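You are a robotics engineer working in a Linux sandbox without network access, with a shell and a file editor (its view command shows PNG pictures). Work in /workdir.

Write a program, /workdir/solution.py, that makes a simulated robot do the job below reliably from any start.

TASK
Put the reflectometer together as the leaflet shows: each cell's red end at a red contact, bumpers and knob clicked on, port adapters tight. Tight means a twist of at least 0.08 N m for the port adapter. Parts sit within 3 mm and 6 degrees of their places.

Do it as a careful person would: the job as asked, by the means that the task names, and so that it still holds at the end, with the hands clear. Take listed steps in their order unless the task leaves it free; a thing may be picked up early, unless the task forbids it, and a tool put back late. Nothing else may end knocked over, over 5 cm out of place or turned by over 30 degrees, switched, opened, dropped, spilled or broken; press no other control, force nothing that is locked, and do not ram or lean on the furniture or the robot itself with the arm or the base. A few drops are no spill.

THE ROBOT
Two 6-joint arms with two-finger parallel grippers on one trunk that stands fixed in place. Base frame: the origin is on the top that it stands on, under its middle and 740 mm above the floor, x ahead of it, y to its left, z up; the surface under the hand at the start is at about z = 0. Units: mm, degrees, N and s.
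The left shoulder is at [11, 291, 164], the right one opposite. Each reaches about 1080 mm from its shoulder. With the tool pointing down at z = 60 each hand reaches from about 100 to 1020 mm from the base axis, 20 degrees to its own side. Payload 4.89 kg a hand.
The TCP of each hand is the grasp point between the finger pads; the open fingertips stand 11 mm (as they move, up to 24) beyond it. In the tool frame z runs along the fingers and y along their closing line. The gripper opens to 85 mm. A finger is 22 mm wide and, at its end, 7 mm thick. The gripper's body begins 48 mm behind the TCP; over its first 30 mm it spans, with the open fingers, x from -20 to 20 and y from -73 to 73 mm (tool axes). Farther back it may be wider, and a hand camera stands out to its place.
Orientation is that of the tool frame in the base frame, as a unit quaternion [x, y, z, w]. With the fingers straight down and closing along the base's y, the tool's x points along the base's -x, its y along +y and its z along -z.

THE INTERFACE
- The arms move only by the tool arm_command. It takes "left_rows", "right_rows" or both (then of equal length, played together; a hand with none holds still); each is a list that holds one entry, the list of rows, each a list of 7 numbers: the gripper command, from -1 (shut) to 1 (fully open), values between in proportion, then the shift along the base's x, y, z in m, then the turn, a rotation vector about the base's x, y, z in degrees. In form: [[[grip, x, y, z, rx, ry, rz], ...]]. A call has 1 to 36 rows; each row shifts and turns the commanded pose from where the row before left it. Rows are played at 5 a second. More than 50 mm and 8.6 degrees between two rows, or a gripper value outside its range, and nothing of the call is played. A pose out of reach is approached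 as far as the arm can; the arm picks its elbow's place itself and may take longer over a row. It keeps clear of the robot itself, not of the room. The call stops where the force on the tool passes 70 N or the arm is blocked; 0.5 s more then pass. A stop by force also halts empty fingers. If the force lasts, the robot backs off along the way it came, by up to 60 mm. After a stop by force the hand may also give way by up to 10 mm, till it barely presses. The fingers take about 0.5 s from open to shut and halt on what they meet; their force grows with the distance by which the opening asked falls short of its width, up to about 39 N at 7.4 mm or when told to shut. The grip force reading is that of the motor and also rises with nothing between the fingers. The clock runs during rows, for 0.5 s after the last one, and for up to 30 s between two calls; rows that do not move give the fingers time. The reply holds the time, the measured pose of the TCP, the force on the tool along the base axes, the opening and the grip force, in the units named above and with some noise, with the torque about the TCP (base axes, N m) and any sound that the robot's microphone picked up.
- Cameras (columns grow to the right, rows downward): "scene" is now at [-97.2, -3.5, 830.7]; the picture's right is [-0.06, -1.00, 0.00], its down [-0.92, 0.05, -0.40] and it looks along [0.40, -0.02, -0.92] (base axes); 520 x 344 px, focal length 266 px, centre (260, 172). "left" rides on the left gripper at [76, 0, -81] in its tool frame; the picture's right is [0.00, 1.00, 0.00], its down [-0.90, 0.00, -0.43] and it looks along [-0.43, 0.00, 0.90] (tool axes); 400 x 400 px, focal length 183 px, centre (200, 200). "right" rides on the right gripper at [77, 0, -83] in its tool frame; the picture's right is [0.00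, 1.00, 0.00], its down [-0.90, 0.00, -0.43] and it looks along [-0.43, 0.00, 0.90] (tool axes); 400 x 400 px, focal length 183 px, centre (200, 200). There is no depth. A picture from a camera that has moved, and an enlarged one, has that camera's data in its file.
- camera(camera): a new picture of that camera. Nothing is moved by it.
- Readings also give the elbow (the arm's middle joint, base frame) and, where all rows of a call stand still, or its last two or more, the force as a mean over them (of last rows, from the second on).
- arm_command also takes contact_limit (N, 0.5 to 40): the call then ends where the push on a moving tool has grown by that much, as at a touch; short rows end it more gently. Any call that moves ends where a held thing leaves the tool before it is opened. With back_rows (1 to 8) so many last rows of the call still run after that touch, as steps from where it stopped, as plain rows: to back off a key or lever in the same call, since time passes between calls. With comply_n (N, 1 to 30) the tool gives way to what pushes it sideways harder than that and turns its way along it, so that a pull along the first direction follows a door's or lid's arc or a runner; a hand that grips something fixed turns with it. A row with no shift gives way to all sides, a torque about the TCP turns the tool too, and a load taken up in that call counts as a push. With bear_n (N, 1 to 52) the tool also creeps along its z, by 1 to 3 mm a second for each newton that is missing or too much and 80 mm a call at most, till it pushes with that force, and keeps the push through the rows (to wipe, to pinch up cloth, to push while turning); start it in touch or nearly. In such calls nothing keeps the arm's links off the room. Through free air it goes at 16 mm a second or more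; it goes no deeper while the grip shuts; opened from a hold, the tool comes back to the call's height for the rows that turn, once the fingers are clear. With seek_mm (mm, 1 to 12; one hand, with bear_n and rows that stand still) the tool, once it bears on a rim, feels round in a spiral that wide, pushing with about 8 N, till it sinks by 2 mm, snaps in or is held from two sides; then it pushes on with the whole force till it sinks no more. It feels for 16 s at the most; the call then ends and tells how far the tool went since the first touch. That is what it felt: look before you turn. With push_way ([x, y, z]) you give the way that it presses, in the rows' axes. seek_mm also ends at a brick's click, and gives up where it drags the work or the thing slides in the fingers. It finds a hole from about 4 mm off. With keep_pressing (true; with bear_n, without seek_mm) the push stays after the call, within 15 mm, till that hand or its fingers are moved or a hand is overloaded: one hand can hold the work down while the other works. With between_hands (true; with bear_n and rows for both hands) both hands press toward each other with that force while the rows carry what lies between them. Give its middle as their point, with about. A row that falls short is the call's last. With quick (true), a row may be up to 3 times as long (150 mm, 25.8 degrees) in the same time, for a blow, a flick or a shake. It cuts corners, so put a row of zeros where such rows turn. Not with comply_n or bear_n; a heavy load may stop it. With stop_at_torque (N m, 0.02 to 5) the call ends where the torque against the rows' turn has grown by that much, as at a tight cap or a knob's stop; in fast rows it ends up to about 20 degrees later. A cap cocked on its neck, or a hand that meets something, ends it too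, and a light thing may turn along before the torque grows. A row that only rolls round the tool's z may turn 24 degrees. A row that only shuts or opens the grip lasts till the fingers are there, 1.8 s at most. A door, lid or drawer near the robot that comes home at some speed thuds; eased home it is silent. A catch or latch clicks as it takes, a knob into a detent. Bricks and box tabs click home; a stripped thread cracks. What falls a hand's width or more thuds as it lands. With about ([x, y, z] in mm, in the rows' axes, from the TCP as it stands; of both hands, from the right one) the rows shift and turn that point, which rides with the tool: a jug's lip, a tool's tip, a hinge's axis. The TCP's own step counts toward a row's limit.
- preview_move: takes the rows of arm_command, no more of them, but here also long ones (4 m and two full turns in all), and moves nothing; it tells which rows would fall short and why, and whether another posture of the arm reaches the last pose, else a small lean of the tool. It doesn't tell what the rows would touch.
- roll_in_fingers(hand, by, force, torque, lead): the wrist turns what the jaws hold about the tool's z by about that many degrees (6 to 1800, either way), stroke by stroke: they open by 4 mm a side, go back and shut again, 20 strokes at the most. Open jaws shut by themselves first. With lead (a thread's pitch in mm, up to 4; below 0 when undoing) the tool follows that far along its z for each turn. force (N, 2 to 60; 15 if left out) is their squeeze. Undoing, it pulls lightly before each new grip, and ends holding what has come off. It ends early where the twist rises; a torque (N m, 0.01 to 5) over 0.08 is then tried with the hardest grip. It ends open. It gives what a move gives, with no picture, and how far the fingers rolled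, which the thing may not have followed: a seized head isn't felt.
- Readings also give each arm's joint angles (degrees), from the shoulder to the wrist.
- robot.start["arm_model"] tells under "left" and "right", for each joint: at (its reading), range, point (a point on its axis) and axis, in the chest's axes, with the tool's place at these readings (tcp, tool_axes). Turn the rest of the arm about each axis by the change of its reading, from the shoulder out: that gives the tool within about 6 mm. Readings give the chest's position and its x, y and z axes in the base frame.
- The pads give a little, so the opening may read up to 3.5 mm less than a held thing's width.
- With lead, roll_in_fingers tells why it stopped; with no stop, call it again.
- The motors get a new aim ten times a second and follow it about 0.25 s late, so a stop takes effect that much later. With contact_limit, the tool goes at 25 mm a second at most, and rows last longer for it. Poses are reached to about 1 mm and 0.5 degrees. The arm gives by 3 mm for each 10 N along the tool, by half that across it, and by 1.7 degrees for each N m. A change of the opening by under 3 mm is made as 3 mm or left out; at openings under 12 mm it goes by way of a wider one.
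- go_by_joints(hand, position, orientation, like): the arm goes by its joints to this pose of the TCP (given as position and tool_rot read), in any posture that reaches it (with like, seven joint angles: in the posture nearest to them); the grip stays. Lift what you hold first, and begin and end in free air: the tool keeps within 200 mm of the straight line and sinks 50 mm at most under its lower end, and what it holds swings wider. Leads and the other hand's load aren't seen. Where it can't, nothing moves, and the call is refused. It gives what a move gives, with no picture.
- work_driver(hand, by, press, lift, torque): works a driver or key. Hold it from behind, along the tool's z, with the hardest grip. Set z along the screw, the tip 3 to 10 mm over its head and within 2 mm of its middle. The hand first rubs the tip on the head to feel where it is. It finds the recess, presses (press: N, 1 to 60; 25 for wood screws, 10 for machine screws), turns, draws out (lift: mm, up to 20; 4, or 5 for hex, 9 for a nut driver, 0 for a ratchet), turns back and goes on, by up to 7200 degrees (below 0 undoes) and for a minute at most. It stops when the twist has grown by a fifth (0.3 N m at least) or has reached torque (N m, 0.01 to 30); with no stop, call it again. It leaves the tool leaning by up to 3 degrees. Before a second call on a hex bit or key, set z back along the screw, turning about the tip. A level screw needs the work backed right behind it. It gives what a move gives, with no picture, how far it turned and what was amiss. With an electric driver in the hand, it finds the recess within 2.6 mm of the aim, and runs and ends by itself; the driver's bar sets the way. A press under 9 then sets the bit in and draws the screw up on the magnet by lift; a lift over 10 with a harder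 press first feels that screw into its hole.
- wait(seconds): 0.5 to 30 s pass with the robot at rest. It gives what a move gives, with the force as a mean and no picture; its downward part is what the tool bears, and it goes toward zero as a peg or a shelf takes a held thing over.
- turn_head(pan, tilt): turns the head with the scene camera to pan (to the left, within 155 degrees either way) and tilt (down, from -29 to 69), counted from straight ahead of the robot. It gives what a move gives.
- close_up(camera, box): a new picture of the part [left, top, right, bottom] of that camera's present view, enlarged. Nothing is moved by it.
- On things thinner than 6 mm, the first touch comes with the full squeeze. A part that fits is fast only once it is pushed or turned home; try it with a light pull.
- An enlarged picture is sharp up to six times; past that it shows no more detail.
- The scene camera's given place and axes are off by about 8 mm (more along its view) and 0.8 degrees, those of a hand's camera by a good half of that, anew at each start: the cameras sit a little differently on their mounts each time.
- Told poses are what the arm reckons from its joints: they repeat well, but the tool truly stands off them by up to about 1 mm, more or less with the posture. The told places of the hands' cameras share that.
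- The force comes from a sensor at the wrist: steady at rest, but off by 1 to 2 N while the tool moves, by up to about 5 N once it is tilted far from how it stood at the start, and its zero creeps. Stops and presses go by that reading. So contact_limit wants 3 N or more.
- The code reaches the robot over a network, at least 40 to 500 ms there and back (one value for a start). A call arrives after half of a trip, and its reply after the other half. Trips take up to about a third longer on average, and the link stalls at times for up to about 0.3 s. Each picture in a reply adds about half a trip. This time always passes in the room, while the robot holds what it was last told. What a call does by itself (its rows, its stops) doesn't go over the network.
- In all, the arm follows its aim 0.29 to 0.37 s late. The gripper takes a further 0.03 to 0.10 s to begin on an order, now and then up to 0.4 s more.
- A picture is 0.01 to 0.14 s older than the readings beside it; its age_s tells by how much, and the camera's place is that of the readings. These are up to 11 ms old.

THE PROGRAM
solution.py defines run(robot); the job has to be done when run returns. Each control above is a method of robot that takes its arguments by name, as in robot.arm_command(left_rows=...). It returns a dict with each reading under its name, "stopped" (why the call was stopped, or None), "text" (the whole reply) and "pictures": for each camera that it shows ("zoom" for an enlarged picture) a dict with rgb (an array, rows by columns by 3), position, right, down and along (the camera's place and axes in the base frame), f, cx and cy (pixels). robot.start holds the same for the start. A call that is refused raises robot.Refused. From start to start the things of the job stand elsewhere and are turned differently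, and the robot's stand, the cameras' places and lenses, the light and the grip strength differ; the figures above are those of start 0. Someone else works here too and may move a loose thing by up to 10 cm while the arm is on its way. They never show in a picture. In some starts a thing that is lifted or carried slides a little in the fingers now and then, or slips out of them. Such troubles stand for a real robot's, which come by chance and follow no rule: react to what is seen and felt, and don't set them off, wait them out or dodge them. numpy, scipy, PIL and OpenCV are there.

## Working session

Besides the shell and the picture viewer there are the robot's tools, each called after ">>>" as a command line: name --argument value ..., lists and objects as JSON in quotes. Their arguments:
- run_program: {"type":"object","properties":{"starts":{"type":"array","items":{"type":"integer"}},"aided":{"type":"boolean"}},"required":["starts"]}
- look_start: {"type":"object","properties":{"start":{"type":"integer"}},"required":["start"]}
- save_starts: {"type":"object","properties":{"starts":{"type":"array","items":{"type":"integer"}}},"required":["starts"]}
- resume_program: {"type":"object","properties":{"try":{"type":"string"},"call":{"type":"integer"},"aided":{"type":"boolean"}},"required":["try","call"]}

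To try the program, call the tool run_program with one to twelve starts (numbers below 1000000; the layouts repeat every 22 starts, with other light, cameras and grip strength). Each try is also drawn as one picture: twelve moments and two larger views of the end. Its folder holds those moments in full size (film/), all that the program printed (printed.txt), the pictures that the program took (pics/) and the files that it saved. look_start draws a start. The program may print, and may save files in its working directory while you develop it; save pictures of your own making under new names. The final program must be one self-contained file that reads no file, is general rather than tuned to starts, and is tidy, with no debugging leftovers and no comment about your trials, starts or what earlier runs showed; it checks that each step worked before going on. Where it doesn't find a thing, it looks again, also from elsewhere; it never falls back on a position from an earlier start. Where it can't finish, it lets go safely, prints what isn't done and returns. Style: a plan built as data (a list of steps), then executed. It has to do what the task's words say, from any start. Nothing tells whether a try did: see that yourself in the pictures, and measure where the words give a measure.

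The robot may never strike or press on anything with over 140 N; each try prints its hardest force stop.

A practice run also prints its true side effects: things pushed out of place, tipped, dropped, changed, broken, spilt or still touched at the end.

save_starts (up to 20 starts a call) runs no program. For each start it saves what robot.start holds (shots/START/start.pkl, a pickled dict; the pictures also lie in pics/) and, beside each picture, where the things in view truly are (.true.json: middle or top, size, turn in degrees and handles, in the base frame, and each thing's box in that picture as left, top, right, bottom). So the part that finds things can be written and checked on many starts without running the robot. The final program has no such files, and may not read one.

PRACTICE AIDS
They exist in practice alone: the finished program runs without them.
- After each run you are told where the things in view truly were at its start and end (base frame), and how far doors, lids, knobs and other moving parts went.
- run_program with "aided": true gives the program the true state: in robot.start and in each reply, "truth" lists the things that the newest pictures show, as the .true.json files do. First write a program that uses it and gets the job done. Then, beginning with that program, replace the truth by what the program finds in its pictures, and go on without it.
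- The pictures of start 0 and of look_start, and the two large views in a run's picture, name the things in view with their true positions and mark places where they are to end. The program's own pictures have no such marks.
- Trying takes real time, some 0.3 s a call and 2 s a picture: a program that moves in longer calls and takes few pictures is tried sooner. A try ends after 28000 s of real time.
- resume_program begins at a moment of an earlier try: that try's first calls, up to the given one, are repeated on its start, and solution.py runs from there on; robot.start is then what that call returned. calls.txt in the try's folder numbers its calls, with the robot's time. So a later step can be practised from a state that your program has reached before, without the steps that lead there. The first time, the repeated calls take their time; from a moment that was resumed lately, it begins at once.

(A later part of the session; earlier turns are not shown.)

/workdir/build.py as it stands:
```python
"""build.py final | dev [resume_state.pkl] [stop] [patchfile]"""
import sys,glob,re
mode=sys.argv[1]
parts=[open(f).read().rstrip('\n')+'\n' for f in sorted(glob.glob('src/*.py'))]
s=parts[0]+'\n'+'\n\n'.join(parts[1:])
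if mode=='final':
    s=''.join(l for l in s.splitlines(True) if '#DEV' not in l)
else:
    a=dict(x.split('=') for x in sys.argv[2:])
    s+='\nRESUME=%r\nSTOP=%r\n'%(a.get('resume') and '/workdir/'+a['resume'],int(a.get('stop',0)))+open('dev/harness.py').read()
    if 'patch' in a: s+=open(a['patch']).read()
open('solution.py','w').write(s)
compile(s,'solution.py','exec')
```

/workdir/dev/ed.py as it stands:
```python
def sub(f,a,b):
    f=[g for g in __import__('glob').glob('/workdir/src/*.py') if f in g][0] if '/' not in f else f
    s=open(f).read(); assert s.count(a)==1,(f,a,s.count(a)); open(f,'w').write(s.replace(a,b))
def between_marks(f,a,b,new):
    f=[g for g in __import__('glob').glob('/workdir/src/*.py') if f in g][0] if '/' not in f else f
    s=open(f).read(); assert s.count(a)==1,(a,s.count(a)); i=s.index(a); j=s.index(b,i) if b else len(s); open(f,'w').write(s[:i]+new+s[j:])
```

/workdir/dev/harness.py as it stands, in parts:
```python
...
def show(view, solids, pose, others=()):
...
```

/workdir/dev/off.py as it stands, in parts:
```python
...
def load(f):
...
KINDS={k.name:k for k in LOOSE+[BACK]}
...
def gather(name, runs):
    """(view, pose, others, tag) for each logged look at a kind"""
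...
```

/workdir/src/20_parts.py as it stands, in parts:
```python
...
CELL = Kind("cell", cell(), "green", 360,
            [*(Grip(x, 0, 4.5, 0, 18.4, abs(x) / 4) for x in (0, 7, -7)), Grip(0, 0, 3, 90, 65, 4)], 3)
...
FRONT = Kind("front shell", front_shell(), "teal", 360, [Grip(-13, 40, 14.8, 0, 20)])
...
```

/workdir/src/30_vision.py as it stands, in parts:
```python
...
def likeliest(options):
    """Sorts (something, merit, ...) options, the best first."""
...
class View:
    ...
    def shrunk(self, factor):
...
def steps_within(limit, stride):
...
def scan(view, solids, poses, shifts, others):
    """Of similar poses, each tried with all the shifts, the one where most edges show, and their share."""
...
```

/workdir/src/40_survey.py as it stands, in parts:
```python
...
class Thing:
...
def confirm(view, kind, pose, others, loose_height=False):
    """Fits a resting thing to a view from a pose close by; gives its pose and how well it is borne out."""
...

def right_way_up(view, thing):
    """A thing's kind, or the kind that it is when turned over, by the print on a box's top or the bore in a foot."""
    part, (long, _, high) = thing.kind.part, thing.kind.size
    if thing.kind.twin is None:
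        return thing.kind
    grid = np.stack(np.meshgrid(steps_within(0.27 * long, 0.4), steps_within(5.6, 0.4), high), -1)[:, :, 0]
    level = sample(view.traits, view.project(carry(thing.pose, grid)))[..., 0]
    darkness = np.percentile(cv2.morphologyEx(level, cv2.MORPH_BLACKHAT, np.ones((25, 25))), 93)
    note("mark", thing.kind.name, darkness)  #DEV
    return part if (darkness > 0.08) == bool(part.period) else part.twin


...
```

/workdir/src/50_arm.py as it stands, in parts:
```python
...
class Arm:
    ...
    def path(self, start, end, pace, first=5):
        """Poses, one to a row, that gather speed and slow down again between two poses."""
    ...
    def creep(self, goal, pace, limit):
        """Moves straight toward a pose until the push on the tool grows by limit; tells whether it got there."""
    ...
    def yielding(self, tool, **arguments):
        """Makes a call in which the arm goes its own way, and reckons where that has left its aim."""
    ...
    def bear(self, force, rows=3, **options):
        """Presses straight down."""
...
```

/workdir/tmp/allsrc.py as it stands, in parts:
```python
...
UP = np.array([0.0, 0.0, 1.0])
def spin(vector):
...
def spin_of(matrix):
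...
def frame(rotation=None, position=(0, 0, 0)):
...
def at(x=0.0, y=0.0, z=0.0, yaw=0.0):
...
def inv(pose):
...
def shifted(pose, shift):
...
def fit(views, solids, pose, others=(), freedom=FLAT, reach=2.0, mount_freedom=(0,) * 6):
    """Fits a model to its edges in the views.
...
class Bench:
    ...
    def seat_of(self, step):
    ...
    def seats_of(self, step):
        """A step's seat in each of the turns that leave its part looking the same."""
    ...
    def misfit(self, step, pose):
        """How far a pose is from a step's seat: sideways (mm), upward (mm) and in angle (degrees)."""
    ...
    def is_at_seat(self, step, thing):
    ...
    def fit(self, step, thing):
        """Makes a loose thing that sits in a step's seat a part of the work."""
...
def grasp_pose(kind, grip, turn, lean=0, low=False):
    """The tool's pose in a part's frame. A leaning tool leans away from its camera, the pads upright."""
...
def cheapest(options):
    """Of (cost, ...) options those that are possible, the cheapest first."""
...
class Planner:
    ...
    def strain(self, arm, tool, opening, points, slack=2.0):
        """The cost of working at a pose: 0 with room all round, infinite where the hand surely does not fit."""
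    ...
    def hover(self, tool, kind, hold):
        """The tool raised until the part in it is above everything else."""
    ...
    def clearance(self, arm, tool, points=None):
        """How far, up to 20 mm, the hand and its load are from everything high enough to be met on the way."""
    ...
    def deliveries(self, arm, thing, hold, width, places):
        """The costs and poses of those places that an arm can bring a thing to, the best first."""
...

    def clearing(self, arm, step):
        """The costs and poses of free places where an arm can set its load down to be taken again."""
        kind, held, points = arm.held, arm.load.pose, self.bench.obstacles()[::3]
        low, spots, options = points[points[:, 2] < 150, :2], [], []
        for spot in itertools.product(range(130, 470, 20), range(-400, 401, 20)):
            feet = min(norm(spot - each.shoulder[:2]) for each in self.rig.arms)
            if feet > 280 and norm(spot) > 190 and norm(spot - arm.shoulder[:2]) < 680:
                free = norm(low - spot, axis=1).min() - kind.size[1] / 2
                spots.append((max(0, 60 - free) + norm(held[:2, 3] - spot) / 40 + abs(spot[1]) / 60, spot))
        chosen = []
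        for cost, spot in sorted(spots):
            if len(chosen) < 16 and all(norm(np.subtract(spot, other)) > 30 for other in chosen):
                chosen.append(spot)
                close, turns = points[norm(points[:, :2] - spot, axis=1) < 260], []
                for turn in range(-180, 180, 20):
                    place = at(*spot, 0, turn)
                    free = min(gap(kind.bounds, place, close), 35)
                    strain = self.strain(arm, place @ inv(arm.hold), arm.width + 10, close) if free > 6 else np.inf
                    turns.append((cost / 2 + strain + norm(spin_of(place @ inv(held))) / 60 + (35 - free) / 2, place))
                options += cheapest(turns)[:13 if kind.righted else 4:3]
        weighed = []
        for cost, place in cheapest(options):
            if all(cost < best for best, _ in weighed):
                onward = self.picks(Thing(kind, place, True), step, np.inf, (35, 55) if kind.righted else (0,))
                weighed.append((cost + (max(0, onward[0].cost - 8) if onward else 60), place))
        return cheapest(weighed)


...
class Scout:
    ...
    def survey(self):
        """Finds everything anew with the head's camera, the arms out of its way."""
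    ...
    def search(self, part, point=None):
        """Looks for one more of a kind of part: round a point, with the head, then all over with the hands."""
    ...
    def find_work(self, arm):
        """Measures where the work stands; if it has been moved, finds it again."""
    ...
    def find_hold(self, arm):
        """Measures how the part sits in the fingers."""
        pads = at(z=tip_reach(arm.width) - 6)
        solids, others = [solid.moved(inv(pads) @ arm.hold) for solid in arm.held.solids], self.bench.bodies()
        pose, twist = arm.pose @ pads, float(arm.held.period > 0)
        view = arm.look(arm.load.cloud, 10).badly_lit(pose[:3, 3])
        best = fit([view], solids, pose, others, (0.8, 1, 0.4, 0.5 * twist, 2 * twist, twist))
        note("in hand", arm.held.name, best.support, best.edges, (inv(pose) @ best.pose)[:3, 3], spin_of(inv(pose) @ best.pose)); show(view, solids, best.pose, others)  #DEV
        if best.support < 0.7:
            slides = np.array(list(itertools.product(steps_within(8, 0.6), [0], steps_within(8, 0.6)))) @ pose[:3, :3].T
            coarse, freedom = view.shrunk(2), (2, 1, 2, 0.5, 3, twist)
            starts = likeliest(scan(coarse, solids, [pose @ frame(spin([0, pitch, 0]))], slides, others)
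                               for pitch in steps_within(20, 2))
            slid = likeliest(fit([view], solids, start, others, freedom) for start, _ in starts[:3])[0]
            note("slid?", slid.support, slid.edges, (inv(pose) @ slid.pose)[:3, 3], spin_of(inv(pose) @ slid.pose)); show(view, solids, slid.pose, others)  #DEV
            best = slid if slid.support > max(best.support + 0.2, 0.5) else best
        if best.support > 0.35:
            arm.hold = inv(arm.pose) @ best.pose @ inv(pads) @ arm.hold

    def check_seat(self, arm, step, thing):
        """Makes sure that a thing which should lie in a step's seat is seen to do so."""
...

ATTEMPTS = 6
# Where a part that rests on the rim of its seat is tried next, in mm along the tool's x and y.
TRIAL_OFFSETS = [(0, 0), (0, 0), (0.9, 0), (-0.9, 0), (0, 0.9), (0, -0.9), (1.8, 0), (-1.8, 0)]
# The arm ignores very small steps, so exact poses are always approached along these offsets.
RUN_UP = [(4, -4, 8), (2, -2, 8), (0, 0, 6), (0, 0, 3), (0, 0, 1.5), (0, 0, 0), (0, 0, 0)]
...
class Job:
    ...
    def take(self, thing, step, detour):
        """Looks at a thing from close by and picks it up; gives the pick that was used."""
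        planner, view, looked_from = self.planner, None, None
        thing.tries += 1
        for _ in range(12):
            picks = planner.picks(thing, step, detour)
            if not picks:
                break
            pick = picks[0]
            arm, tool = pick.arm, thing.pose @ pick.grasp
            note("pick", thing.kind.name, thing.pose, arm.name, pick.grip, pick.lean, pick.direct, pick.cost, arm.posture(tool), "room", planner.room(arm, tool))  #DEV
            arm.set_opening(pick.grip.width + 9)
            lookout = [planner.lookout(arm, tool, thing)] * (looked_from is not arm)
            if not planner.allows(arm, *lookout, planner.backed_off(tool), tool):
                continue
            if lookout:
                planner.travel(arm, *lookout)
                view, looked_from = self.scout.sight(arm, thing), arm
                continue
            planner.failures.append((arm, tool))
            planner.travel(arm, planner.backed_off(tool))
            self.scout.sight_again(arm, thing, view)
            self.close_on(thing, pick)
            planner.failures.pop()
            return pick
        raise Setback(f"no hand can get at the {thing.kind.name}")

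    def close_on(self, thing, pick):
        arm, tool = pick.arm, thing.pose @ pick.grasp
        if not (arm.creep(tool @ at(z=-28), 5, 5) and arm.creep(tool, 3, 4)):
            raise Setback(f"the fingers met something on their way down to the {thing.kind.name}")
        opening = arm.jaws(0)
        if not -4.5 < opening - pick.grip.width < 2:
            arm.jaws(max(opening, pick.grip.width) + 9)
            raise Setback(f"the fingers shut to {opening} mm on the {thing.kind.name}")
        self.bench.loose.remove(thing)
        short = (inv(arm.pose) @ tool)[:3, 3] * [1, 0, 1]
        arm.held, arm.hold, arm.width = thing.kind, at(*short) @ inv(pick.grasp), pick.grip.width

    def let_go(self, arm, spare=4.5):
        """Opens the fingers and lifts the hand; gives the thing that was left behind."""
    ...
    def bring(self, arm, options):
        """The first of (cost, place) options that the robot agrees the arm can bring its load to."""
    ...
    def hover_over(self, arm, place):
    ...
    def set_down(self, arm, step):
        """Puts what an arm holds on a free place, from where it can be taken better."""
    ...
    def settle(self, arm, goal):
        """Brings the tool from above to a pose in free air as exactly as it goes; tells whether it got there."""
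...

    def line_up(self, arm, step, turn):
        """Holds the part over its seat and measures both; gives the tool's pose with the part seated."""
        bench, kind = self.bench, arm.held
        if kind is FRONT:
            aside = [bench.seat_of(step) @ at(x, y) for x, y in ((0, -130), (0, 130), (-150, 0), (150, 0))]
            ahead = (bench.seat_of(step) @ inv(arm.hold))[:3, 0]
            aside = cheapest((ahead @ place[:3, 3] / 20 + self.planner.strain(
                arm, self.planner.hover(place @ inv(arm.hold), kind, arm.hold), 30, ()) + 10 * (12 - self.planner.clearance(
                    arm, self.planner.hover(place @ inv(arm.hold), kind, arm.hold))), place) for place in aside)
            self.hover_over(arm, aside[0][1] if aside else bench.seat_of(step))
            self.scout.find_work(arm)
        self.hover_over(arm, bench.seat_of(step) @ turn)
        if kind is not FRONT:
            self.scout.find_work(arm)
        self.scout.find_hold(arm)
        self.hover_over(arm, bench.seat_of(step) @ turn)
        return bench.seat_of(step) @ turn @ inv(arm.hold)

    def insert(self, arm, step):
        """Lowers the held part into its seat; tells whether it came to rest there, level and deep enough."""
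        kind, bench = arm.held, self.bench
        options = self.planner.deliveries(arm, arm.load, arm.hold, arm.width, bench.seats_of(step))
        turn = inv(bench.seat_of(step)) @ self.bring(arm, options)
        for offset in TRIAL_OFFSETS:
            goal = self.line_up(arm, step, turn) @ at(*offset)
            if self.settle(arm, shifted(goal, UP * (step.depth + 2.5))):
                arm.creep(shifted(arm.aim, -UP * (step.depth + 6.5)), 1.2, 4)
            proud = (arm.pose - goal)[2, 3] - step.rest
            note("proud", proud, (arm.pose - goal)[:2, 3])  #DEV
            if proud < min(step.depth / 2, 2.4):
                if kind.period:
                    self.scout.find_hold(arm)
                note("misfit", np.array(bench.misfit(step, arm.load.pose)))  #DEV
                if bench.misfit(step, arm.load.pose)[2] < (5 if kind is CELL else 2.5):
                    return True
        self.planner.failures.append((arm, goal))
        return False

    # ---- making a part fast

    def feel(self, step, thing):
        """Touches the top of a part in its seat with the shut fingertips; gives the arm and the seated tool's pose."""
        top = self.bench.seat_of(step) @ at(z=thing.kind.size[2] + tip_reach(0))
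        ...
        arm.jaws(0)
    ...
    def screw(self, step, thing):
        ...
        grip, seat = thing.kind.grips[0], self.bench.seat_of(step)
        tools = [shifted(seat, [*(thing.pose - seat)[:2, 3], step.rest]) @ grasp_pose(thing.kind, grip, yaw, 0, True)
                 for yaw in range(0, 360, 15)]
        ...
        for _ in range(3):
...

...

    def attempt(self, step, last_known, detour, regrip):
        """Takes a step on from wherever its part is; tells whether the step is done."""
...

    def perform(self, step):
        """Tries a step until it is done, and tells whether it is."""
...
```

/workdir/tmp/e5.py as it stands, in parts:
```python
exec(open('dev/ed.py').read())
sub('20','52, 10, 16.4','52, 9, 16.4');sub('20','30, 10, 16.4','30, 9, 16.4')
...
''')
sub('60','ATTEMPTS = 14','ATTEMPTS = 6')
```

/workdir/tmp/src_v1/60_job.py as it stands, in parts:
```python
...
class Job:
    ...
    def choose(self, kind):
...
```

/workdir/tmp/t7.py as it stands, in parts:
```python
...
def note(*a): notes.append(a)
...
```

```bash
cd /workdir && cat > tmp/e1.py <<'E'
exec(open('dev/ed.py').read())
between_marks('60','ATTEMPTS = 6','# The arm ignores','ATTEMPTS = 14\n')
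sub('60','pick.grip, pick.lean, pick.direct','pick.grip, "lie", thing.kind.part.lies.index(thing.kind), pick.direct')
sub('60','arm.held, arm.hold, arm.width = thing.kind, at(*short) @ inv(pick.grasp), pick.grip.width','arm.held, arm.hold, arm.width = pick.kind, at(*short) @ pick.hold, pick.grip.width')
between_marks('60','    def line_up(','    # ---- making a part fast','''    def line_up(self, arm, step, turn):
        """Holds the part over its seat and measures both; gives the tool's pose with the part seated."""
        def seat():
            return self.bench.seat_of(step) @ turn

        self.hover_over(arm, self.planner.beside(arm, seat()) if arm.held is FRONT else seat())
        self.scout.find_work(arm)
        self.hover_over(arm, seat())
        self.scout.find_hold(arm)
        self.hover_over(arm, seat())
        return seat() @ inv(arm.hold)

    def lower(self, arm, step, goal, may_seek):
        """Lowers the held part until it rests, feeling round on a rim if it may; tells whether it is deep enough."""
        def proud():
            return (arm.pose - goal)[2, 3] - step.rest

        allowed = min((step.depth - step.rest) / 2, 2.4)
        if self.settle(arm, shifted(goal, UP * (step.depth + 2.5))):
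            arm.creep(shifted(arm.aim, -UP * (step.depth + 6.5)), 1.2, 4)
        note("proud", proud(), (arm.pose - goal)[:2, 3])  #DEV
        if may_seek and allowed < proud() < step.depth + 5:
            sank = "sank" in (arm.bear(7, 2, seek_mm=5)["stopped"] or "")
            allowed += 2 * (sank and not step.kind.period)
            note("sought", proud(), sank, (arm.pose - goal)[:2, 3])  #DEV
        return proud() < allowed

    def insert(self, arm, step):
        """Puts the held part into its seat; tells whether it came to rest there, level and deep enough."""
        kind, bench = arm.held, self.bench
        options = self.planner.deliveries(arm, arm.load, arm.hold, arm.width, bench.seats_of(step))
        turn = inv(bench.seat_of(step)) @ self.bring(arm, options)
        for trial in range(3):
            goal = self.line_up(arm, step, turn)
            if self.lower(arm, step, goal, trial > 0 or not kind.period):
                if kind.period:
                    self.scout.find_hold(arm)
                note("misfit", np.array(bench.misfit(step, arm.load.pose)))  #DEV
                if bench.misfit(step, arm.load.pose)[2] < (2.5 if kind.period and kind is not CELL else 5):
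                    return True
        self.planner.failures.append((arm, goal))
        return False

''')
sub('60','grasp_pose(thing.kind, grip, yaw, 0, True)','grasp_pose(thing.kind, grip, yaw)')
between_marks('60','    def attempt(','    def perform(','''    def choose(self, step, last_known):
        """The loose part to use for a step; one that has got lost is looked for first."""
        def candidates():
            return [thing for thing in bench.loose if thing.kind.part is step.kind]

        bench = self.bench
        if last_known is not None or not candidates():
            self.scout.search(step.kind, last_known)
        return min(candidates(), key=lambda thing: (not bench.is_at_seat(step, thing), thing.tries // 3,
                                                    not thing.seen_close, norm((thing.pose - bench.work.pose)[:2, 3])))

    def attempt(self, step, last_known, detour, regrip):
        """Takes a step on from wherever its part is; tells whether the step is done."""
        if not all(arm.calibrated for arm in self.rig.arms):
            self.scout.survey()
        arm = next((arm for arm in self.rig.arms if arm.held), None)
        if arm is None:
            thing = self.choose(step, last_known)
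            if thing.seen_close and self.bench.is_at_seat(step, thing):
                return self.finish(step, thing)
            pick = self.take(thing, step, detour)
            arm, regrip = pick.arm, not pick.direct
        if regrip or arm.held is not step.kind or not self.insert(arm, step):
            self.set_down(arm, step)
            return False
        if step.finish == "screw":
            arm.yielding("roll_in_fingers", hand=arm.name, by=300, force=20, lead=1)
        thing = self.let_go(arm)
        self.scout.check_seat(arm, step, thing)
        return self.finish(step, thing)

    def finish(self, step, thing):
        """Makes a part that lies in its seat fast. A large one may have hidden things where it lay."""
        if step.finish:
            getattr(self, step.finish)(step, thing)
        self.bench.fit(step, thing)
        if thing.kind.large:
            with contextlib.suppress(Setback):
                self.scout.survey()
        return True

''')
sub('55','    def clearing(self, arm, step):','''    def beside(self, arm, seat):
        """A place next to a seat over which a large part can be held without hiding the work from the camera."""
        options = [(1000, seat)]
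        for place in (seat @ at(x, y) for x, y in ((0, -130), (0, 130), (-150, 0), (150, 0))):
            tool = self.hover(place @ inv(arm.hold), arm.held, arm.hold)
            cost = tool[:3, 0] @ place[:3, 3] / 20 + self.strain(arm, tool, 30, ())
            options.append((cost - 10 * self.clearance(arm, tool), place))
        return cheapest(options)[0][1]

    def clearing(self, arm, step):''')
E
python3 tmp/e1.py && python3 build.py dev && cat tmp/t7.py && cat dev/off.py
```

```text
exec(open('/workdir/tmp/ih.py').read())
class A: pass
notes=[]
def note(*a): notes.append(a)
import collections; S=collections.defaultdict(list)
for tag,v,d,l in first_looks(sys.argv[1],['018']):
    arm=A(); arm.held=KINDS[d['held']]; arm.width=min((g.width for g in arm.held.grips),key=lambda w:abs(w-d['opening']))
    arm.hold=d['hold']; arm.pose=d['tool']; arm.load=Thing(arm.held,arm.pose@arm.hold); arm.look=lambda *a:v
    sc=A(); sc.bench=A(); sc.bench.bodies=lambda:state_bodies(d['state']); notes.clear()
    Scout.find_hold(sc,arm)
    S[arm.held.name].append(round(notes[0][2],2))
    ch=inv(d['hold'])@arm.hold
    if norm(ch[:3,3])>1.6 or norm(spin_of(ch))>2 or notes[0][2]<.5: print(tag,l[8:],'\n      ',*[_fmt(x) for x in notes[-1]],'=>',_fmt(ch))
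for k,v in S.items(): print(k,sorted(v))
"""offline helpers"""
import sys, pickle, glob, os
sys.path.insert(0,'/workdir')
import numpy as np, cv2
src=''.join(open(f).read()+'\n\n' for f in sorted(glob.glob('/workdir/src/*.py')))
exec(compile(src,'allsrc','exec'))
open('/workdir/tmp/allsrc.py','w').write(src)
RESUME=None; STOP=0
exec(open('/workdir/dev/harness.py').read())
def note(*a): print(*[_fmt(x) for x in a])
_show=show
def show(*a): pass
def load(f):
    d=pickle.load(open(f,'rb'))
    if d['rgb'].ndim<3: d['rgb']=cv2.imdecode(d['rgb'],1)
    if 'mount' in d:
        v=View(d,d['mount'],d['gain'] if d['gain'] is not None else 1.0); v.robot=[(hand_solids(d['opening']),d['tool'])]
    else:
        v=View(d,np.eye(4)); v=View(d,np.eye(4),white_balance(v))
    return v,d
def overlay(view, solids, pose, others=(), k=2):
    im = (255 * (np.clip(view.rgb, 0, 255) / 255) ** .8).astype(np.uint8)
    im = cv2.resize(im,None,fx=k,fy=k,interpolation=cv2.INTER_CUBIC)
    o = likeliest_outline(view, solids, pose, others, 0.8)
    if len(o.points):
        px = view.project(carry(pose, o.points)); t, f = o.match(pose, .6)
        ok = f & (norm(t - px, axis=1) < 1.6 * np.maximum(.7, .25 * o.scale))
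        for p, a in zip((px+.5)*k-.5, ok):
            cv2.circle(im, tuple(np.round(p * 8).astype(int)), 8, (0, 255, 0) if a else (255, 0, 255), -1, cv2.LINE_AA, 3)
    return im
def save(ims,cols=3,out='/workdir/tmp/m.png'):
    h=max(i.shape[0] for i in ims); w=max(i.shape[1] for i in ims); cols=min(cols,len(ims))
    M=np.zeros((h*-(-len(ims)//cols),w*cols,3),np.uint8)
    for n,i in enumerate(ims): M[n//cols*h:n//cols*h+i.shape[0],n%cols*w:n%cols*w+i.shape[1]]=i
    cv2.imwrite(out,M[...,::-1])
def fitpar(make,par,views,pose,freedom,mf,its=4,fixed=(),pervw=True,search=1.5):
    par=dict(par);keys=[k for k in par if k not in fixed]
    for it in range(its):
        r=fit(views,make(par),pose,(),freedom,mount_freedom=mf);pose=r.pose
        rows=[];ms=[];ws=[]
        alt=[make({**par,k:par[k]+1e-4}) for k in keys];sol=make(par)
        for v in views:
            o=Outline(v,sol,pose,())
            if not len(o.points): continue
            t,f=o.match(pose,search if it<its/2 else .7);m,J=edge_equations(o,pose,t)
            eye=carry(inv(pose),v.eye);D=[]
            for a in alt:
                P=np.vstack([s.edges(eye)[0] for s in a]);d=(P[o.index]-o.points)/1e-4
                d[norm(d,axis=1)>5]=0
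                D.append(np.sum(d*J[:,:3],1))
            rows.append(np.c_[J,np.array(D).T]);ms.append(m);ws.append(f*o.strength*np.minimum(o.scale,4)**2)
        J=np.vstack(rows)*np.r_[freedom,mf,[1.5]*len(keys)];m=np.concatenate(ms);w0=np.concatenate(ws);x=np.zeros(J.shape[1])
        for lim in (1,.7,.5,.3,.3):
            w=w0/(1+((m-J@x)/lim)**2)**2
            H=J.T@(J*w[:,None])+np.eye(J.shape[1]);x=np.linalg.solve(H,J.T@(w*m))
        x=x*np.r_[freedom,mf,[1.5]*len(keys)];sd=np.sqrt(np.diag(np.linalg.inv(H)))[12:]*1.5
        for k,d in zip(keys,x[12:]): par[k]+=d
        pose=nudged(pose,x[:6]);mount=r.mount@frame(spin(x[9:12]),x[6:9])
        if any(mf):
            for v in views: v.set_mount(mount)
    print('support',round(r.support,2),r.edges,'pose',pose[:3,3],round(yaw_of(pose),2),round(tilt_of(pose),2),'mount',mount[:3,3],spin_of(mount))
    print(', '.join(f'{k}={par[k]:.2f}'+('?' if s>.25 else '') for k,s in zip(keys,sd)))
    return par,pose,mount
np.set_printoptions(precision=2,suppress=True,linewidth=200)
import re
KINDS={k.name:k for k in LOOSE+[BACK]}
def state_bodies(s, skip=None):
    out=[([so.moved(p) for n,p in s['fitted'] for so in KINDS[n].solids], s['work'])]
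    return out+[(KINDS[n].solids,p) for n,p,c in s['loose'] if skip is None or norm((p-skip)[:2,3])>12]
def gather(name, runs):
    """(view, pose, others, tag) for each logged look at a kind"""
    out=[]
    for r in runs:
        r=glob.glob('/workdir/runs/%s*'%r)[0]; L=open(r+'/log.txt').read().splitlines()
        for i,l in enumerate(L):
            if re.match('(sighted|in hand|inspect) .*'+name,l):
                n=re.search(r'fit/(\d+)',L[i+1]).group(1); v,d=load(r+'/rec/%s.pkl'%n); s=d['state']
                kn=re.match(r'(?:sighted|in hand|inspect) ([a-z ]*[a-z])',l).group(1)
                if l.startswith('in hand'): p=d['tool']@d['hold']
                else:
                    x,y,z,yaw=map(float,re.search(r'<(\S+) (\S+) (\S+) y(\S+)',l).groups()); p=at(x,y,0,yaw)
                    if l.startswith('inspect'):
                        st=PLAN[len(s['fitted'])-1]; w=s['work']; p=at(*w[:2,3],0,yaw_of(w))@dict(s['fitted'])[st.base.name]@st.seat@at(0,0,0,yaw)
                out.append((v,p,state_bodies(s,p if l.startswith('sighted') else None),kn,l.split()[0]))
    return out
def fitdims(make,par,data,its=6,free=(3,3,.3,.1,.1,3),fixed=()):
    par=dict(par);keys=[k for k in par if k not in fixed];poses=[d[1] for d in data]
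    for it in range(its):
        rows=[];ms=[];ws=[];sup=[]
        for j,(v,_,others,kn,tag) in enumerate(data):
            sol=make(par,kn); r=fit([v],sol,shifted(poses[j],UP*(data[j][1]-poses[j])[2,3]),others,free); poses[j]=pose=r.pose; sup.append(r.support)
            o=Outline(v,sol,pose,others)
            if not len(o.points): continue
            t,f=o.match(pose,1.3 if it<its/2 else .6);m,J=edge_equations(o,pose,t)
            eye=carry(inv(pose),v.eye);D=[]
            for k in keys:
                P=np.vstack([s.edges(eye)[0] for s in make({**par,k:par[k]+1e-4},kn)]);d=(P[o.index]-o.points)/1e-4
                d[norm(d,axis=1)>5]=0; D.append(np.sum(d*J[:,:3],1))
            A=np.zeros((len(m),6*len(data)));A[:,6*j:6*j+6]=J[:,:6]*free*[1,1,.3,1,1,1]
            rows.append(np.c_[np.array(D).T*1.5,A]);ms.append(m);ws.append(f*o.strength*np.minimum(o.scale,4)**2)
        J=np.vstack(rows);m=np.concatenate(ms);w0=np.concatenate(ws);x=np.zeros(J.shape[1])
        for lim in (1,.7,.5,.3,.3):
            w=w0/(1+((m-J@x)/lim)**2)**2;H=J.T@(J*w[:,None])+np.eye(J.shape[1]);x=np.linalg.solve(H,J.T@(w*m))
        sd=np.sqrt(np.diag(np.linalg.inv(H)))*1.5
        for k,d in zip(keys,x*1.5): par[k]+=d
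    print('support',np.array(sup),'dz',np.array([(p-d[1])[2,3] for p,d in zip(poses,data)]))
    print(', '.join(f'{k}={par[k]:.2f}'+('?' if s>.25 else '') for k,s in zip(keys,sd)))
    return par,[overlay(d[0],make(par,d[3]),p,d[2],1) for d,p in zip(data,poses)]
os.path.exists('/workdir/tmp/m.png') and os.remove('/workdir/tmp/m.png')
```

```bash
cd /workdir && cat tmp/ih.py; cat > tmp/t12.py <<'E'
exec(open('/workdir/dev/off.py').read())
import collections
notes=[]
def note(*a): notes.append(a)
S=collections.defaultdict(list)
runs=[os.path.basename(r) for r in glob.glob('/workdir/runs/018*')+glob.glob('/workdir/runs/017*')]
for name in ('laser','detector','bumper','knob'):
    for v,p,others,kn,tag in gather(name,runs):
        if tag!='sighted': continue
        k=KINDS[kn]
        pose,m=confirm(v,k,p,others)
        if m<.4: continue
        r=right_way_up(v,Thing(k,pose)); S[kn].append(round(float(notes[-1][2]),3))
for k,v in S.items(): print(k,sorted(v))
E
time python3 tmp/t12.py
```

```text
exec(open('/workdir/dev/off.py').read())
def first_looks(pattern, runs):
    out=[]
    for r in sorted(sum((glob.glob('/workdir/runs/%s*'%x) for x in runs),[])):
        L=open(r+'/log.txt').read().splitlines(); fresh=False
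        for i,l in enumerate(L):
            if l.startswith('again'): fresh=True
            if l.startswith('in hand') and fresh:
                fresh=False
                if re.search(pattern,l):
                    n=re.search(r'fit/(\d+)',L[i+1]).group(1); v,d=load(r+'/rec/%s.pkl'%n)
                    out.append((r.split('/')[-1].replace('_start','s')+':'+n,v,d,l))
    return out
laser module [0.537, 0.577, 0.578, 0.598, 0.608, 0.62, 0.629, 0.64, 0.642, 0.68, 0.684, 0.797]
detector module [0.272, 0.285, 0.29, 0.297, 0.299, 0.349, 0.353, 0.362, 0.382, 0.391, 0.393, 0.416, 0.434]
corner bumper [0.001, 0.001, 0.003, 0.003, 0.003, 0.003, 0.004, 0.004, 0.004, 0.004, 0.005, 0.005, 0.005, 0.005, 0.006, 0.006, 0.006, 0.007, 0.008, 0.008, 0.008, 0.009, 0.009, 0.009, 0.009, 0.01, 0.011, 0.012, 0.012, 0.012, 0.012, 0.013, 0.014, 0.018]
jog knob [0.01, 0.011, 0.013, 0.013, 0.014, 0.015, 0.015, 0.023]
real	0m13.847s
user	0m11.579s
sys	0m1.230s
```

```bash
cd /workdir && cat > tmp/e2.py <<'E'
exec(open('dev/ed.py').read())
between_marks('58','        if best.support < 0.7:','        if best.support > 0.35:','''        if best.support < 0.7:
            slid = find_slid(view, solids, pose, others, twist)
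            note("slid?", slid.support, slid.edges, (inv(pose) @ slid.pose)[:3, 3], spin_of(inv(pose) @ slid.pose)); show(view, solids, slid.pose, others)  #DEV
            best = slid if slid.support > max(best.support + 0.2, 0.5) else best
''')
sub('40','''


def right_way_up(''','''

def find_slid(view, solids, pads, others, twist):
    """Fits a part that may have slid and pivoted between the pads; a small pivot is the likelier."""
    slides = np.array(list(itertools.product(steps_within(8, 0.6), [0], steps_within(8, 0.6)))) @ pads[:3, :3].T
    coarse, pitches = view.shrunk(2), sorted(steps_within(20, 2), key=abs)
    starts = [scan(coarse, solids, [pads @ frame(spin([0, pitch, 0]))], slides, others) for pitch in pitches]
    fits = [fit([view], solids, start, others, (2, 1, 2, 0.5, 3, twist))
            for start, _ in starts[:1] + likeliest(starts[1:])[:3]]
    return max(fits, key=lambda each: each.support - norm(spin_of(inv(pads) @ each.pose)) / 120)


def right_way_up(''')
E
python3 tmp/e2.py && python3 build.py dev && time python3 tmp/t7.py . 2>&1 | cut -c1-220
```

```text
018s0:0213 red key cap 0.21 79 [-0.37 0.09 -0.63] [0.00 0.00 0.00] 
       slid? 0.65 92 [1.20 0.29 -4.61] [-0.01 1.56 -0.00] => <1.45 0.50 4.60 y0.01 t1.56>
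018s0:0536 corner bumper 0.15 86 [0.01 -0.73 0.05] [0.00 0.00 0.00] 
       slid? 0.86 93 [-0.85 0.98 -4.45] [0.02 -1.71 -0.00] => <-1.32 -0.66 4.46 y-0.01 t1.71>
018s26:0166 keypad board 0.71 295 [0.70 -0.87 1.08] [-0.15 2.03 0.34] 
       slid? 0.76 322 [0.73 -0.84 1.06] [-0.13 2.06 0.34] => <-1.16 1.12 -0.20 y-0.42 t0.40>
018s26:0391 corner bumper 0.70 86 [-0.79 0.04 -1.25] [0.00 0.00 0.00] 
       in hand corner bumper 0.92 88 [-1.55 0.47 -0.26] [0.00 0.00 0.00] => <1.11 1.18 0.26 y-0.00 t0.00>
018s6:0655 jog knob 0.08 88 [0.00 -0.53 0.02] [0.00 0.00 0.00] 
       slid? 0.94 83 [-0.95 0.00 -4.56] [-0.01 -0.97 -0.00] => <-1.07 -0.29 4.55 y0.00 t0.97>
018s8:0473 corner bumper 0.47 88 [-0.35 -0.58 -0.81] [0.00 0.00 0.00] 
       in hand corner bumper 0.84 96 [-1.43 -0.73 -0.15] [0.00 0.00 0.00] => <1.57 -0.33 0.15 y0.00 t0.00>
cell [0.78, 0.81, 0.81, 0.82, 0.83, 0.83, 0.84, 0.84, 0.84, 0.84, 0.84, 0.85, 0.86, 0.86, 0.86, 0.86, 0.87, 0.87, 0.87, 0.89, 0.9, 0.9, 0.91, 0.92, 0.98]
laser module [0.83, 0.85, 0.88, 0.89, 0.9, 0.91, 0.93, 1.0]
detector module [0.87, 0.88, 0.89, 0.89, 0.89, 0.91, 0.95, 0.97]
keypad board [0.63, 0.71, 0.75, 0.79, 0.83, 0.85, 0.85]
red key cap [0.27, 0.54, 0.58, 0.61, 0.62, 0.62, 0.63, 0.64]
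blue key cap [0.59, 0.59, 0.61, 0.61, 0.63, 0.64, 0.65, 0.66, 0.71, 0.75, 1.0]
yellow key cap [0.51, 0.53, 0.58, 0.6, 0.62, 0.64, 0.66, 0.75]
green key cap [0.5, 0.57, 0.58, 0.63, 0.64, 0.65, 0.65, 0.66, 0.69]
display module [0.95, 0.96, 0.96, 0.97, 1.0, 1.0, 1.0]
front shell [0.68, 0.73, 0.75, 0.77, 0.78, 0.79, 0.79]
corner bumper [0.28, 0.73, 0.74, 0.75, 0.77, 0.77, 0.79, 0.81, 0.81, 0.81, 0.82, 0.82, 0.84, 0.84, 0.84, 0.85, 0.86, 0.86, 0.87, 0.88, 0.88, 0.89, 0.89, 0.9, 0.9, 0.91, 0.91, 0.91, 0.92, 0.94, 0.96]
port adapter [0.72, 0.81, 0.82, 0.83, 0.85, 0.86, 0.86, 0.86, 0.86, 0.88, 0.89, 0.9, 0.91, 0.91, 0.91]
jog knob [0.18, 0.64, 0.79, 0.87, 0.89, 0.9, 0.92, 0.92]
real	0m27.075s
user	0m29.081s
sys	0m1.143s
```

>>> run_program --starts '[10,11,12,13]'

```text
start 10: the program ran to its end; ended at 683 s after 245 calls; force stops 1, the hardest at 82 N; side effects: none; picture: runs/022_start10/film.png
truly, at the start (base frame, mm): back shell middle [182.0, -38.0, 22.0], turned 49.0 degrees; banded cell middle [253.0, -231.0, 15.0], turned -78.0 degrees; banded cell middle [261.0, -268.0, 15.0], turned -78.0 degrees; banded cell middle [270.0, -305.0, 15.0], turned -78.0 degrees; laser module middle [61.0, -285.0, 9.0], turned -125.0 degrees; detector module middle [335.0, -393.0, 9.0], turned 160.0 degrees; keypad board middle [452.0, 230.0, 29.0], turned 92.0 degrees; display module middle [363.0, -308.0, 6.0], turned -88.0 degrees; yellow key cap middle [331.0, -565.0, 10.0], turned 19.0 degrees; blue key cap middle [449.0, -431.0, 10.0], turned -31.0 degrees; red key cap middle [450.0, -195.0, 10.0], turned 84.0 degrees; front shell middle [201.0, 263.0, 14.0], turned -85.0 degrees; jog knob middle [359.0, -478.0, 7.0], turned -106.0 degrees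; port adapter middle [426.0, -335.0, 10.0], turned 142.0 degrees; port adapter middle [402.0, -443.0, 10.0], turned 161.0 degrees; corner bumper middle [392.0, 57.0, 8.0], turned -12.0 degrees
truly, at the end (base frame, mm): back shell middle [221.0, -27.0, 22.0], turned 49.0 degrees; banded cell middle [178.0, -77.0, 12.0], turned 49.0 degrees; banded cell middle [198.0, -53.0, 12.0], turned -131.0 degrees; banded cell middle [220.0, -29.0, 12.0], turned 49.0 degrees; laser module middle [243.0, -2.0, 12.0], turned -131.0 degrees; keypad board middle [452.0, 230.0, 29.0], turned 92.0 degrees; display module middle [340.0, -326.0, 6.0], turned -65.0 degrees; red key cap middle [337.0, -269.0, 10.0], turned -86.0 degrees; front shell middle [201.0, 263.0, 14.0], turned -85.0 degrees; jog knob middle [359.0, -478.0, 7.0], turned -106.0 degrees; corner bumper middle [392.0, 57.0, 8.0], turned -12.0 degrees; corner bumper middle [395.0, -15.0, 8.0], turned -149.0 degrees; corner bumper middle [308.0, -233.0, 8.0], turned -173.0 degrees; corner bumper middle [302.0, -209.0, 8.0], turned -178.0 degrees
Trying again: the work was not where it had been.
Trying again: no hand can get at the detector module.
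Trying again: no hand can get at the detector module.
Trying again: no hand can get at the detector module.
Trying again: no hand can get at the detector module.
Trying again: no hand can get at the detector module.
Trying again: no hand can get at the detector module.
Trying again: no hand can get at the detector module.
Trying again: no hand can get at the detector module.
Trying again: no hand can get at the detector module.
Trying again: no hand can get at the detector module.
Trying again: no hand can get at the detector module.
Trying again: no hand can get at the detector module.
Trying again: no hand can get at the detector module.
Trying again: no hand can get at the detector module.
Not fitted: detector module, keypad board, red key cap, blue key cap, yellow key cap, green key cap, display module, front shell, corner bumper, corner bumper, corner bumper, corner bumper, port adapter, port adapter, jog knob

start 11: the program ran to its end; ended at 1478 s after 554 calls; force stops 0; side effects: none; picture: runs/022_start11/film.png
truly, at the start (base frame, mm): back shell middle [193.0, 32.0, 22.0], turned 89.0 degrees; banded cell middle [250.0, -147.0, 15.0], turned -98.0 degrees; banded cell middle [245.0, -185.0, 15.0], turned -98.0 degrees; banded cell middle [79.0, -139.0, 9.0], turned -152.0 degrees; laser module middle [151.0, -273.0, 9.0], turned 164.0 degrees; detector module middle [469.0, -449.0, 9.0], turned 88.0 degrees; keypad board middle [374.0, 23.0, 15.0], turned -147.0 degrees; display module middle [358.0, -174.0, 6.0], turned 3.0 degrees; green key cap middle [415.0, -376.0, 10.0], turned 16.0 degrees; yellow key cap middle [477.0, -95.0, 10.0], turned -147.0 degrees; blue key cap middle [390.0, -35.0, 10.0], turned 13.0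 degrees; red key cap middle [434.0, -150.0, 10.0], turned -7.0 degrees; front shell middle [230.0, 317.0, 14.0], turned -107.0 degrees; jog knob middle [316.0, -286.0, 7.0], turned -16.0 degrees; port adapter middle [443.0, -205.0, 10.0], turned -31.0 degrees; port adapter middle [482.0, -302.0, 10.0], turned -101.0 degrees
truly, at the end (base frame, mm): back shell middle [192.0, 31.0, 22.0], turned 88.0 degrees; keypad board middle [192.0, 31.0, 37.0], turned 88.0 degrees; display module middle [195.0, -1.0, 31.0], turned -92.0 degrees; green key cap middle [200.0, 66.0, 35.0], turned 74.0 degrees; yellow key cap middle [201.0, 95.0, 35.0], turned -45.0 degrees; blue key cap middle [226.0, 66.0, 35.0], turned 100.0 degrees; red key cap middle [227.0, 94.0, 35.0], turned 3.0 degrees; front shell middle [192.0, 31.0, 41.0], turned 88.0 degrees; jog knob middle [167.0, 82.0, 48.0], turned 55.0 degrees; corner bumper middle [139.0, 130.0, 41.0], turned 54.0 degrees; corner bumper middle [251.0, 127.0, 41.0], turned -7.0 degrees; corner bumper middle [134.0, -65.0, 41.0], turned 15.0 degrees; corner bumper middle [245.0, -69.0, 41.0], turned 140.0 degrees
Trying again: the fingers shut to 0.0 mm on the laser module.
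Trying again: the laser module does not lie as it seemed to.
The reflectometer is together.

start 12: the program ran to its end; ended at 1464 s after 615 calls; force stops 0; side effects: none; picture: runs/022_start12/film.png
truly, at the start (base frame, mm): back shell middle [295.0, 70.0, 22.0], turned -90.0 degrees; banded cell middle [248.0, -58.0, 9.0], turned 102.0 degrees; banded cell middle [147.0, -27.0, 9.0], turned -5.0 degrees; banded cell middle [255.0, -184.0, 15.0], turned -90.0 degrees; laser module middle [427.0, -241.0, 9.0], turned 49.0 degrees; detector module middle [421.0, -306.0, 9.0], turned -122.0 degrees; keypad board middle [455.0, 372.0, 27.0], turned -164.0 degrees; display module middle [347.0, -102.0, 6.0], turned 103.0 degrees; green key cap middle [322.0, -436.0, 10.0], turned 3.0 degrees; blue key cap middle [336.0, -221.0, 10.0], turned -178.0 degrees; front shell middle [273.0, 375.0, 14.0], turned 93.0 degrees; jog knob middle [304.0, -315.0, 7.0], turned -58.0 degrees; port adapter middle [453.0, -66.0, 10.0], turned -18.0 degrees; port adapter middle [427.0, -138.0, 10.0], turned -66.0 degrees; corner bumper middle [401.0, 214.0, 8.0], turned -39.0 degrees; corner bumper middle [411.0, 99.0, 8.0], turned -32.0 degrees
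truly, at the end (base frame, mm): back shell middle [295.0, 70.0, 22.0], turned -91.0 degrees; keypad board middle [295.0, 70.0, 37.0], turned -91.0 degrees; display module middle [292.0, 102.0, 31.0], turned 90.0 degrees; green key cap middle [289.0, 34.0, 35.0], turned 108.0 degrees; yellow key cap middle [288.0, 6.0, 35.0], turned -5.0 degrees; front shell middle [295.0, 70.0, 41.0], turned -90.0 degrees; jog knob middle [321.0, 20.0, 48.0], turned -12.0 degrees; port adapter middle [335.0, 126.0, 60.0], turned 65.0 degrees; corner bumper middle [238.0, -27.0, 41.0], turned -67.0 degrees; corner bumper middle [350.0, -28.0, 41.0], turned -59.0 degrees; corner bumper middle [352.0, 168.0, 41.0], turned -161.0 degrees; corner bumper middle [240.0, 169.0, 41.0], turned 65.0 degrees
Trying again: the cell does not lie as it seemed to.
Trying again: the display module slipped out of the fingers.
The reflectometer is together.

start 13: the program ran to its end; ended at 122 s after 115 calls; force stops 0; side effects: none; picture: runs/022_start13/film.png
truly, at the start (base frame, mm): back shell middle [187.0, -69.0, 22.0], turned 91.0 degrees; banded cell middle [260.0, -244.0, 15.0], turned -92.0 degrees; banded cell middle [168.0, -265.0, 9.0], turned 85.0 degrees; banded cell middle [270.0, -404.0, 9.0], turned -72.0 degrees; laser module middle [391.0, -352.0, 9.0], turned 1.0 degrees; detector module middle [206.0, -541.0, 9.0], turned 125.0 degrees; keypad board middle [457.0, 231.0, 30.0], turned 167.0 degrees; display module middle [377.0, -193.0, 6.0], turned 14.0 degrees; green key cap middle [281.0, -532.0, 10.0], turned 124.0 degrees; yellow key cap middle [494.0, -374.0, 10.0], turned 175.0 degrees; blue key cap middle [431.0, -565.0, 10.0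], turned -22.0 degrees; red key cap middle [331.0, -522.0, 10.0], turned 39.0 degrees; front shell middle [145.0, 215.0, 14.0], turned 132.0 degrees; jog knob middle [439.0, -427.0, 7.0], turned 131.0 degrees; port adapter middle [461.0, -301.0, 10.0], turned -148.0 degrees; port adapter middle [406.0, -279.0, 10.0], turned -85.0 degrees
truly, at the end (base frame, mm): back shell middle [187.0, -69.0, 22.0], turned 91.0 degrees; banded cell middle [260.0, -244.0, 15.0], turned -92.0 degrees; banded cell middle [168.0, -265.0, 9.0], turned 85.0 degrees; banded cell middle [270.0, -404.0, 9.0], turned -72.0 degrees; laser module middle [391.0, -352.0, 9.0], turned 1.0 degrees; detector module middle [206.0, -541.0, 9.0], turned 125.0 degrees; keypad board middle [457.0, 231.0, 30.0], turned 167.0 degrees; display module middle [377.0, -193.0, 6.0], turned 14.0 degrees; green key cap middle [281.0, -532.0, 10.0], turned 124.0 degrees; yellow key cap middle [494.0, -374.0, 10.0], turned 175.0 degrees; red key cap middle [331.0, -522.0, 10.0], turned 39.0 degrees; front shell middle [145.0, 215.0, 14.0], turned 132.0 degrees; port adapter middle [461.0, -301.0, 10.0], turned -148.0 degrees; port adapter middle [406.0, -279.0, 10.0], turned -85.0 degrees; corner bumper middle [420.0, -2.0, 8.0], turned -81.0 degrees; corner bumper middle [399.0, 59.0, 8.0], turned -124.0 degrees
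Trying again: the leaflet and the back shell were not both found.
Trying again: the leaflet and the back shell were not both found.
Trying again: the leaflet and the back shell were not both found.
Trying again: the leaflet and the back shell were not both found.
Trying again: the leaflet and the back shell were not both found.
Trying again: the leaflet and the back shell were not both found.
Trying again: the leaflet and the back shell were not both found.
Trying again: the leaflet and the back shell were not both found.
Trying again: the leaflet and the back shell were not both found.
Trying again: the leaflet and the back shell were not both found.
Trying again: the leaflet and the back shell were not both found.
Trying again: the leaflet and the back shell were not both found.
Trying again: the leaflet and the back shell were not both found.
Trying again: the leaflet and the back shell were not both found.
Not fitted: cell, cell, cell, laser module, detector module, keypad board, red key cap, blue key cap, yellow key cap, green key cap, display module, front shell, corner bumper, corner bumper, corner bumper, corner bumper, port adapter, port adapter, jog knob
```

```bash
cd /workdir; python3 summ.py 022; X='^trim|lim5' W=190 ./st 022_start10 4 70
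```

```text
022_start10 1: X 0.8 | 2: -0.1 | 3: -0.3 | 4: na na na -0.3 | 5: na na HIT X X X X X X X X X X X X X X
022_start11 1: 0.5 | 2: 0.2 | 3: -0.1 | 4: X X 0.1 | 5: -0.1 | 6: 0.7 | 7: -0.2 | 8: -0.4 | 9: -0.1 | 10: -0.6 | 11: -0.2 | 12: 0.4 | 13: 0.1 f1.7 p0.4* | 14: 0.6 f1.6 p0.6* | 15: 0.4 f1.9 p0.6* | 16: -0.0 f1.8 p0.6* | 17: 0.2 R R f-0.2 | 18: 0.3 R f-0.5 | 19: -0.4 f1.0 p0.1* | 20:
022_start12 1: DOWN -0.2 | 2: X -0.0 | 3: -0.5 | 4: 0.3 | 5: 0.1 | 6: -0.9 | 7: -0.3 | 8: -0.6 | 9: DOWN -0.0 | 10: <0.71 x0.6 y-0.1 z-1.8 p2.8> -0.4 | 11: SLIP -0.5 | 12: 0.8 | 13: 0.1 f2.1 p0.9* | 14: -0.1 f2.0 p0.9* | 15: 10.9 f2.0 p0.8* | 16: 5.6 f2.2 p1.0* | 17: 0.3 R f0.5 | 18: 0.5 R f-0.4 | 19: -0.3 f1.4 p0.3* | 20:
022_start13 1: X X X X X X X X X X X X X X
=== step 4 laser module call 109 cpu 59.52
pick laser module <60.10 -286.85 0.00 y144.34 t0.00> left grip(0,0,y90,w60) lie 0 True 35.72 [-79.06 694.04 25.70 -46.59 0.00 0.00] room 11.14
#110 t268 r36  [161.9 -739.9 276.6] F [0.1 0.7 0.0] o 23.20 0.00  
#111 t273 r22  [-298.5 -693.1 301.0] F [0.4 0.1 0.4] o 23.20 0.00  
#112 preview left hand would fall short: row 13 (row 13: the arm would meet the robot's body; short by 22.0 mm and 0.0 degrees; no clear posture reaches the last pose from here; it does with
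not allowed left <60.10 -286.85 25.70 y-125.66 t180.00>
pick laser module <60.10 -286.85 0.00 y144.34 t0.00> left grip(0,0,y0,w26) lie 0 True 37.13 [-79.06 694.04 30.57 43.41 0.00 0.00] room 10.28
#113 preview left hand would fall short: row 11 12 13 (row 11: the arm would meet the other arm; short by 42.0 mm and 3.0 degrees; no clear posture reaches the last pose from here)
not allowed left <60.10 -286.85 30.57 y-35.66 t180.00>
pick laser module <60.10 -286.85 0.00 y144.34 t0.00> left grip(0,0,y0,w26) lie 0 True 37.69 [-79.06 694.04 30.57 -136.59 0.00 0.00] room 10.28
#114 preview left hand would fall short: row 13 14 (row 13: the arm would meet the robot's body; short by 20.0 mm and 0.0 degrees; no clear posture reaches the last pose from here)
not allowed left <60.10 -286.85 30.57 y144.34 t180.00>
pick laser module <60.10 -286.85 0.00 y144.34 t0.00> left grip(0,0,y90,w60) lie 0 True 40.16 [-68.84 580.09 28.63 128.60 0.31 -0.48] room 28.40
#116 t283 l36  [598.3 625.9 189.1] F [0.9 0.1 0.0] o 69.20 0.10  
#117 t290 l34  [71.5 -272.3 86.7] F [1.3 1.2 1.2] o 69.20 0.10  
#118 t292 l2  [71.7 -271.0 83.9] F [1.3 1.4 1.3] o 69.20 0.10  
sighted laser module <59.88 -284.72 0.00 y144.94 t0.00> 1.00 off [-0.22 2.13 0.00] @0119
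mark laser module 0.66
pick laser module <59.88 -284.72 0.00 y144.94 t0.00> left grip(0,0,y90,w60) lie 0 True 33.46 [-68.87 576.83 28.63 129.27 0.32 -0.48] room 30.70
#121 t294 l5  [85.0 -248.0 84.2] F [0.7 1.4 1.6] o 69.20 0.10  
again laser module <59.75 -284.86 0.76 y145.00 t0.00> 1.00 off [-0.13 -0.14 0.76] @0122
#124 t299 l10 lim4 [63.5 -279.6 27.8] F [1.4 1.9 1.9] o 69.20 0.10  
#125 t301 l1  [63.6 -279.5 28.0] F [1.3 1.3 2.1] o 60.00 22.90  
#127 t307 l24  [248.6 2.2 85.5] F [0.9 0.5 1.4] o 60.00 22.60  
work <221.08 -28.90 0.19 y49.16 t0.04> 0.81 1073 @0128
in hand laser module 0.77 40 [-0.15 0.76 -0.05] [-0.02 -0.07 -0.09] @0129
#132 t314 l10 lim4 [248.3 1.3 30.9] F [0.7 1.2 1.8] o 60.00 22.40 row 9  TOUCH 
proud -0.33 [0.18 0.08]
in hand laser module 0.98 39 [-0.07 -0.13 -0.07] [-0.01 -0.05 0.01] @0133
misfit [0.42 -0.31 0.17]
#134 t316 l1  [248.3 1.3 30.9] F [0.9 1.2 1.6] o 65.20 0.10  
#135 t318 l6  [272.5 30.3 83.6] F [1.2 1.4 1.0] o 65.20 0.10  
work <221.20 -29.02 0.01 y49.14 t0.05> 0.79 1261 @0136
inspect laser module <-0.36 0.10 0.02 y0.08 t0.06> 1.00 likeness 1.00 @0137
=== step 5 detector module call 137 cpu 63.83
```

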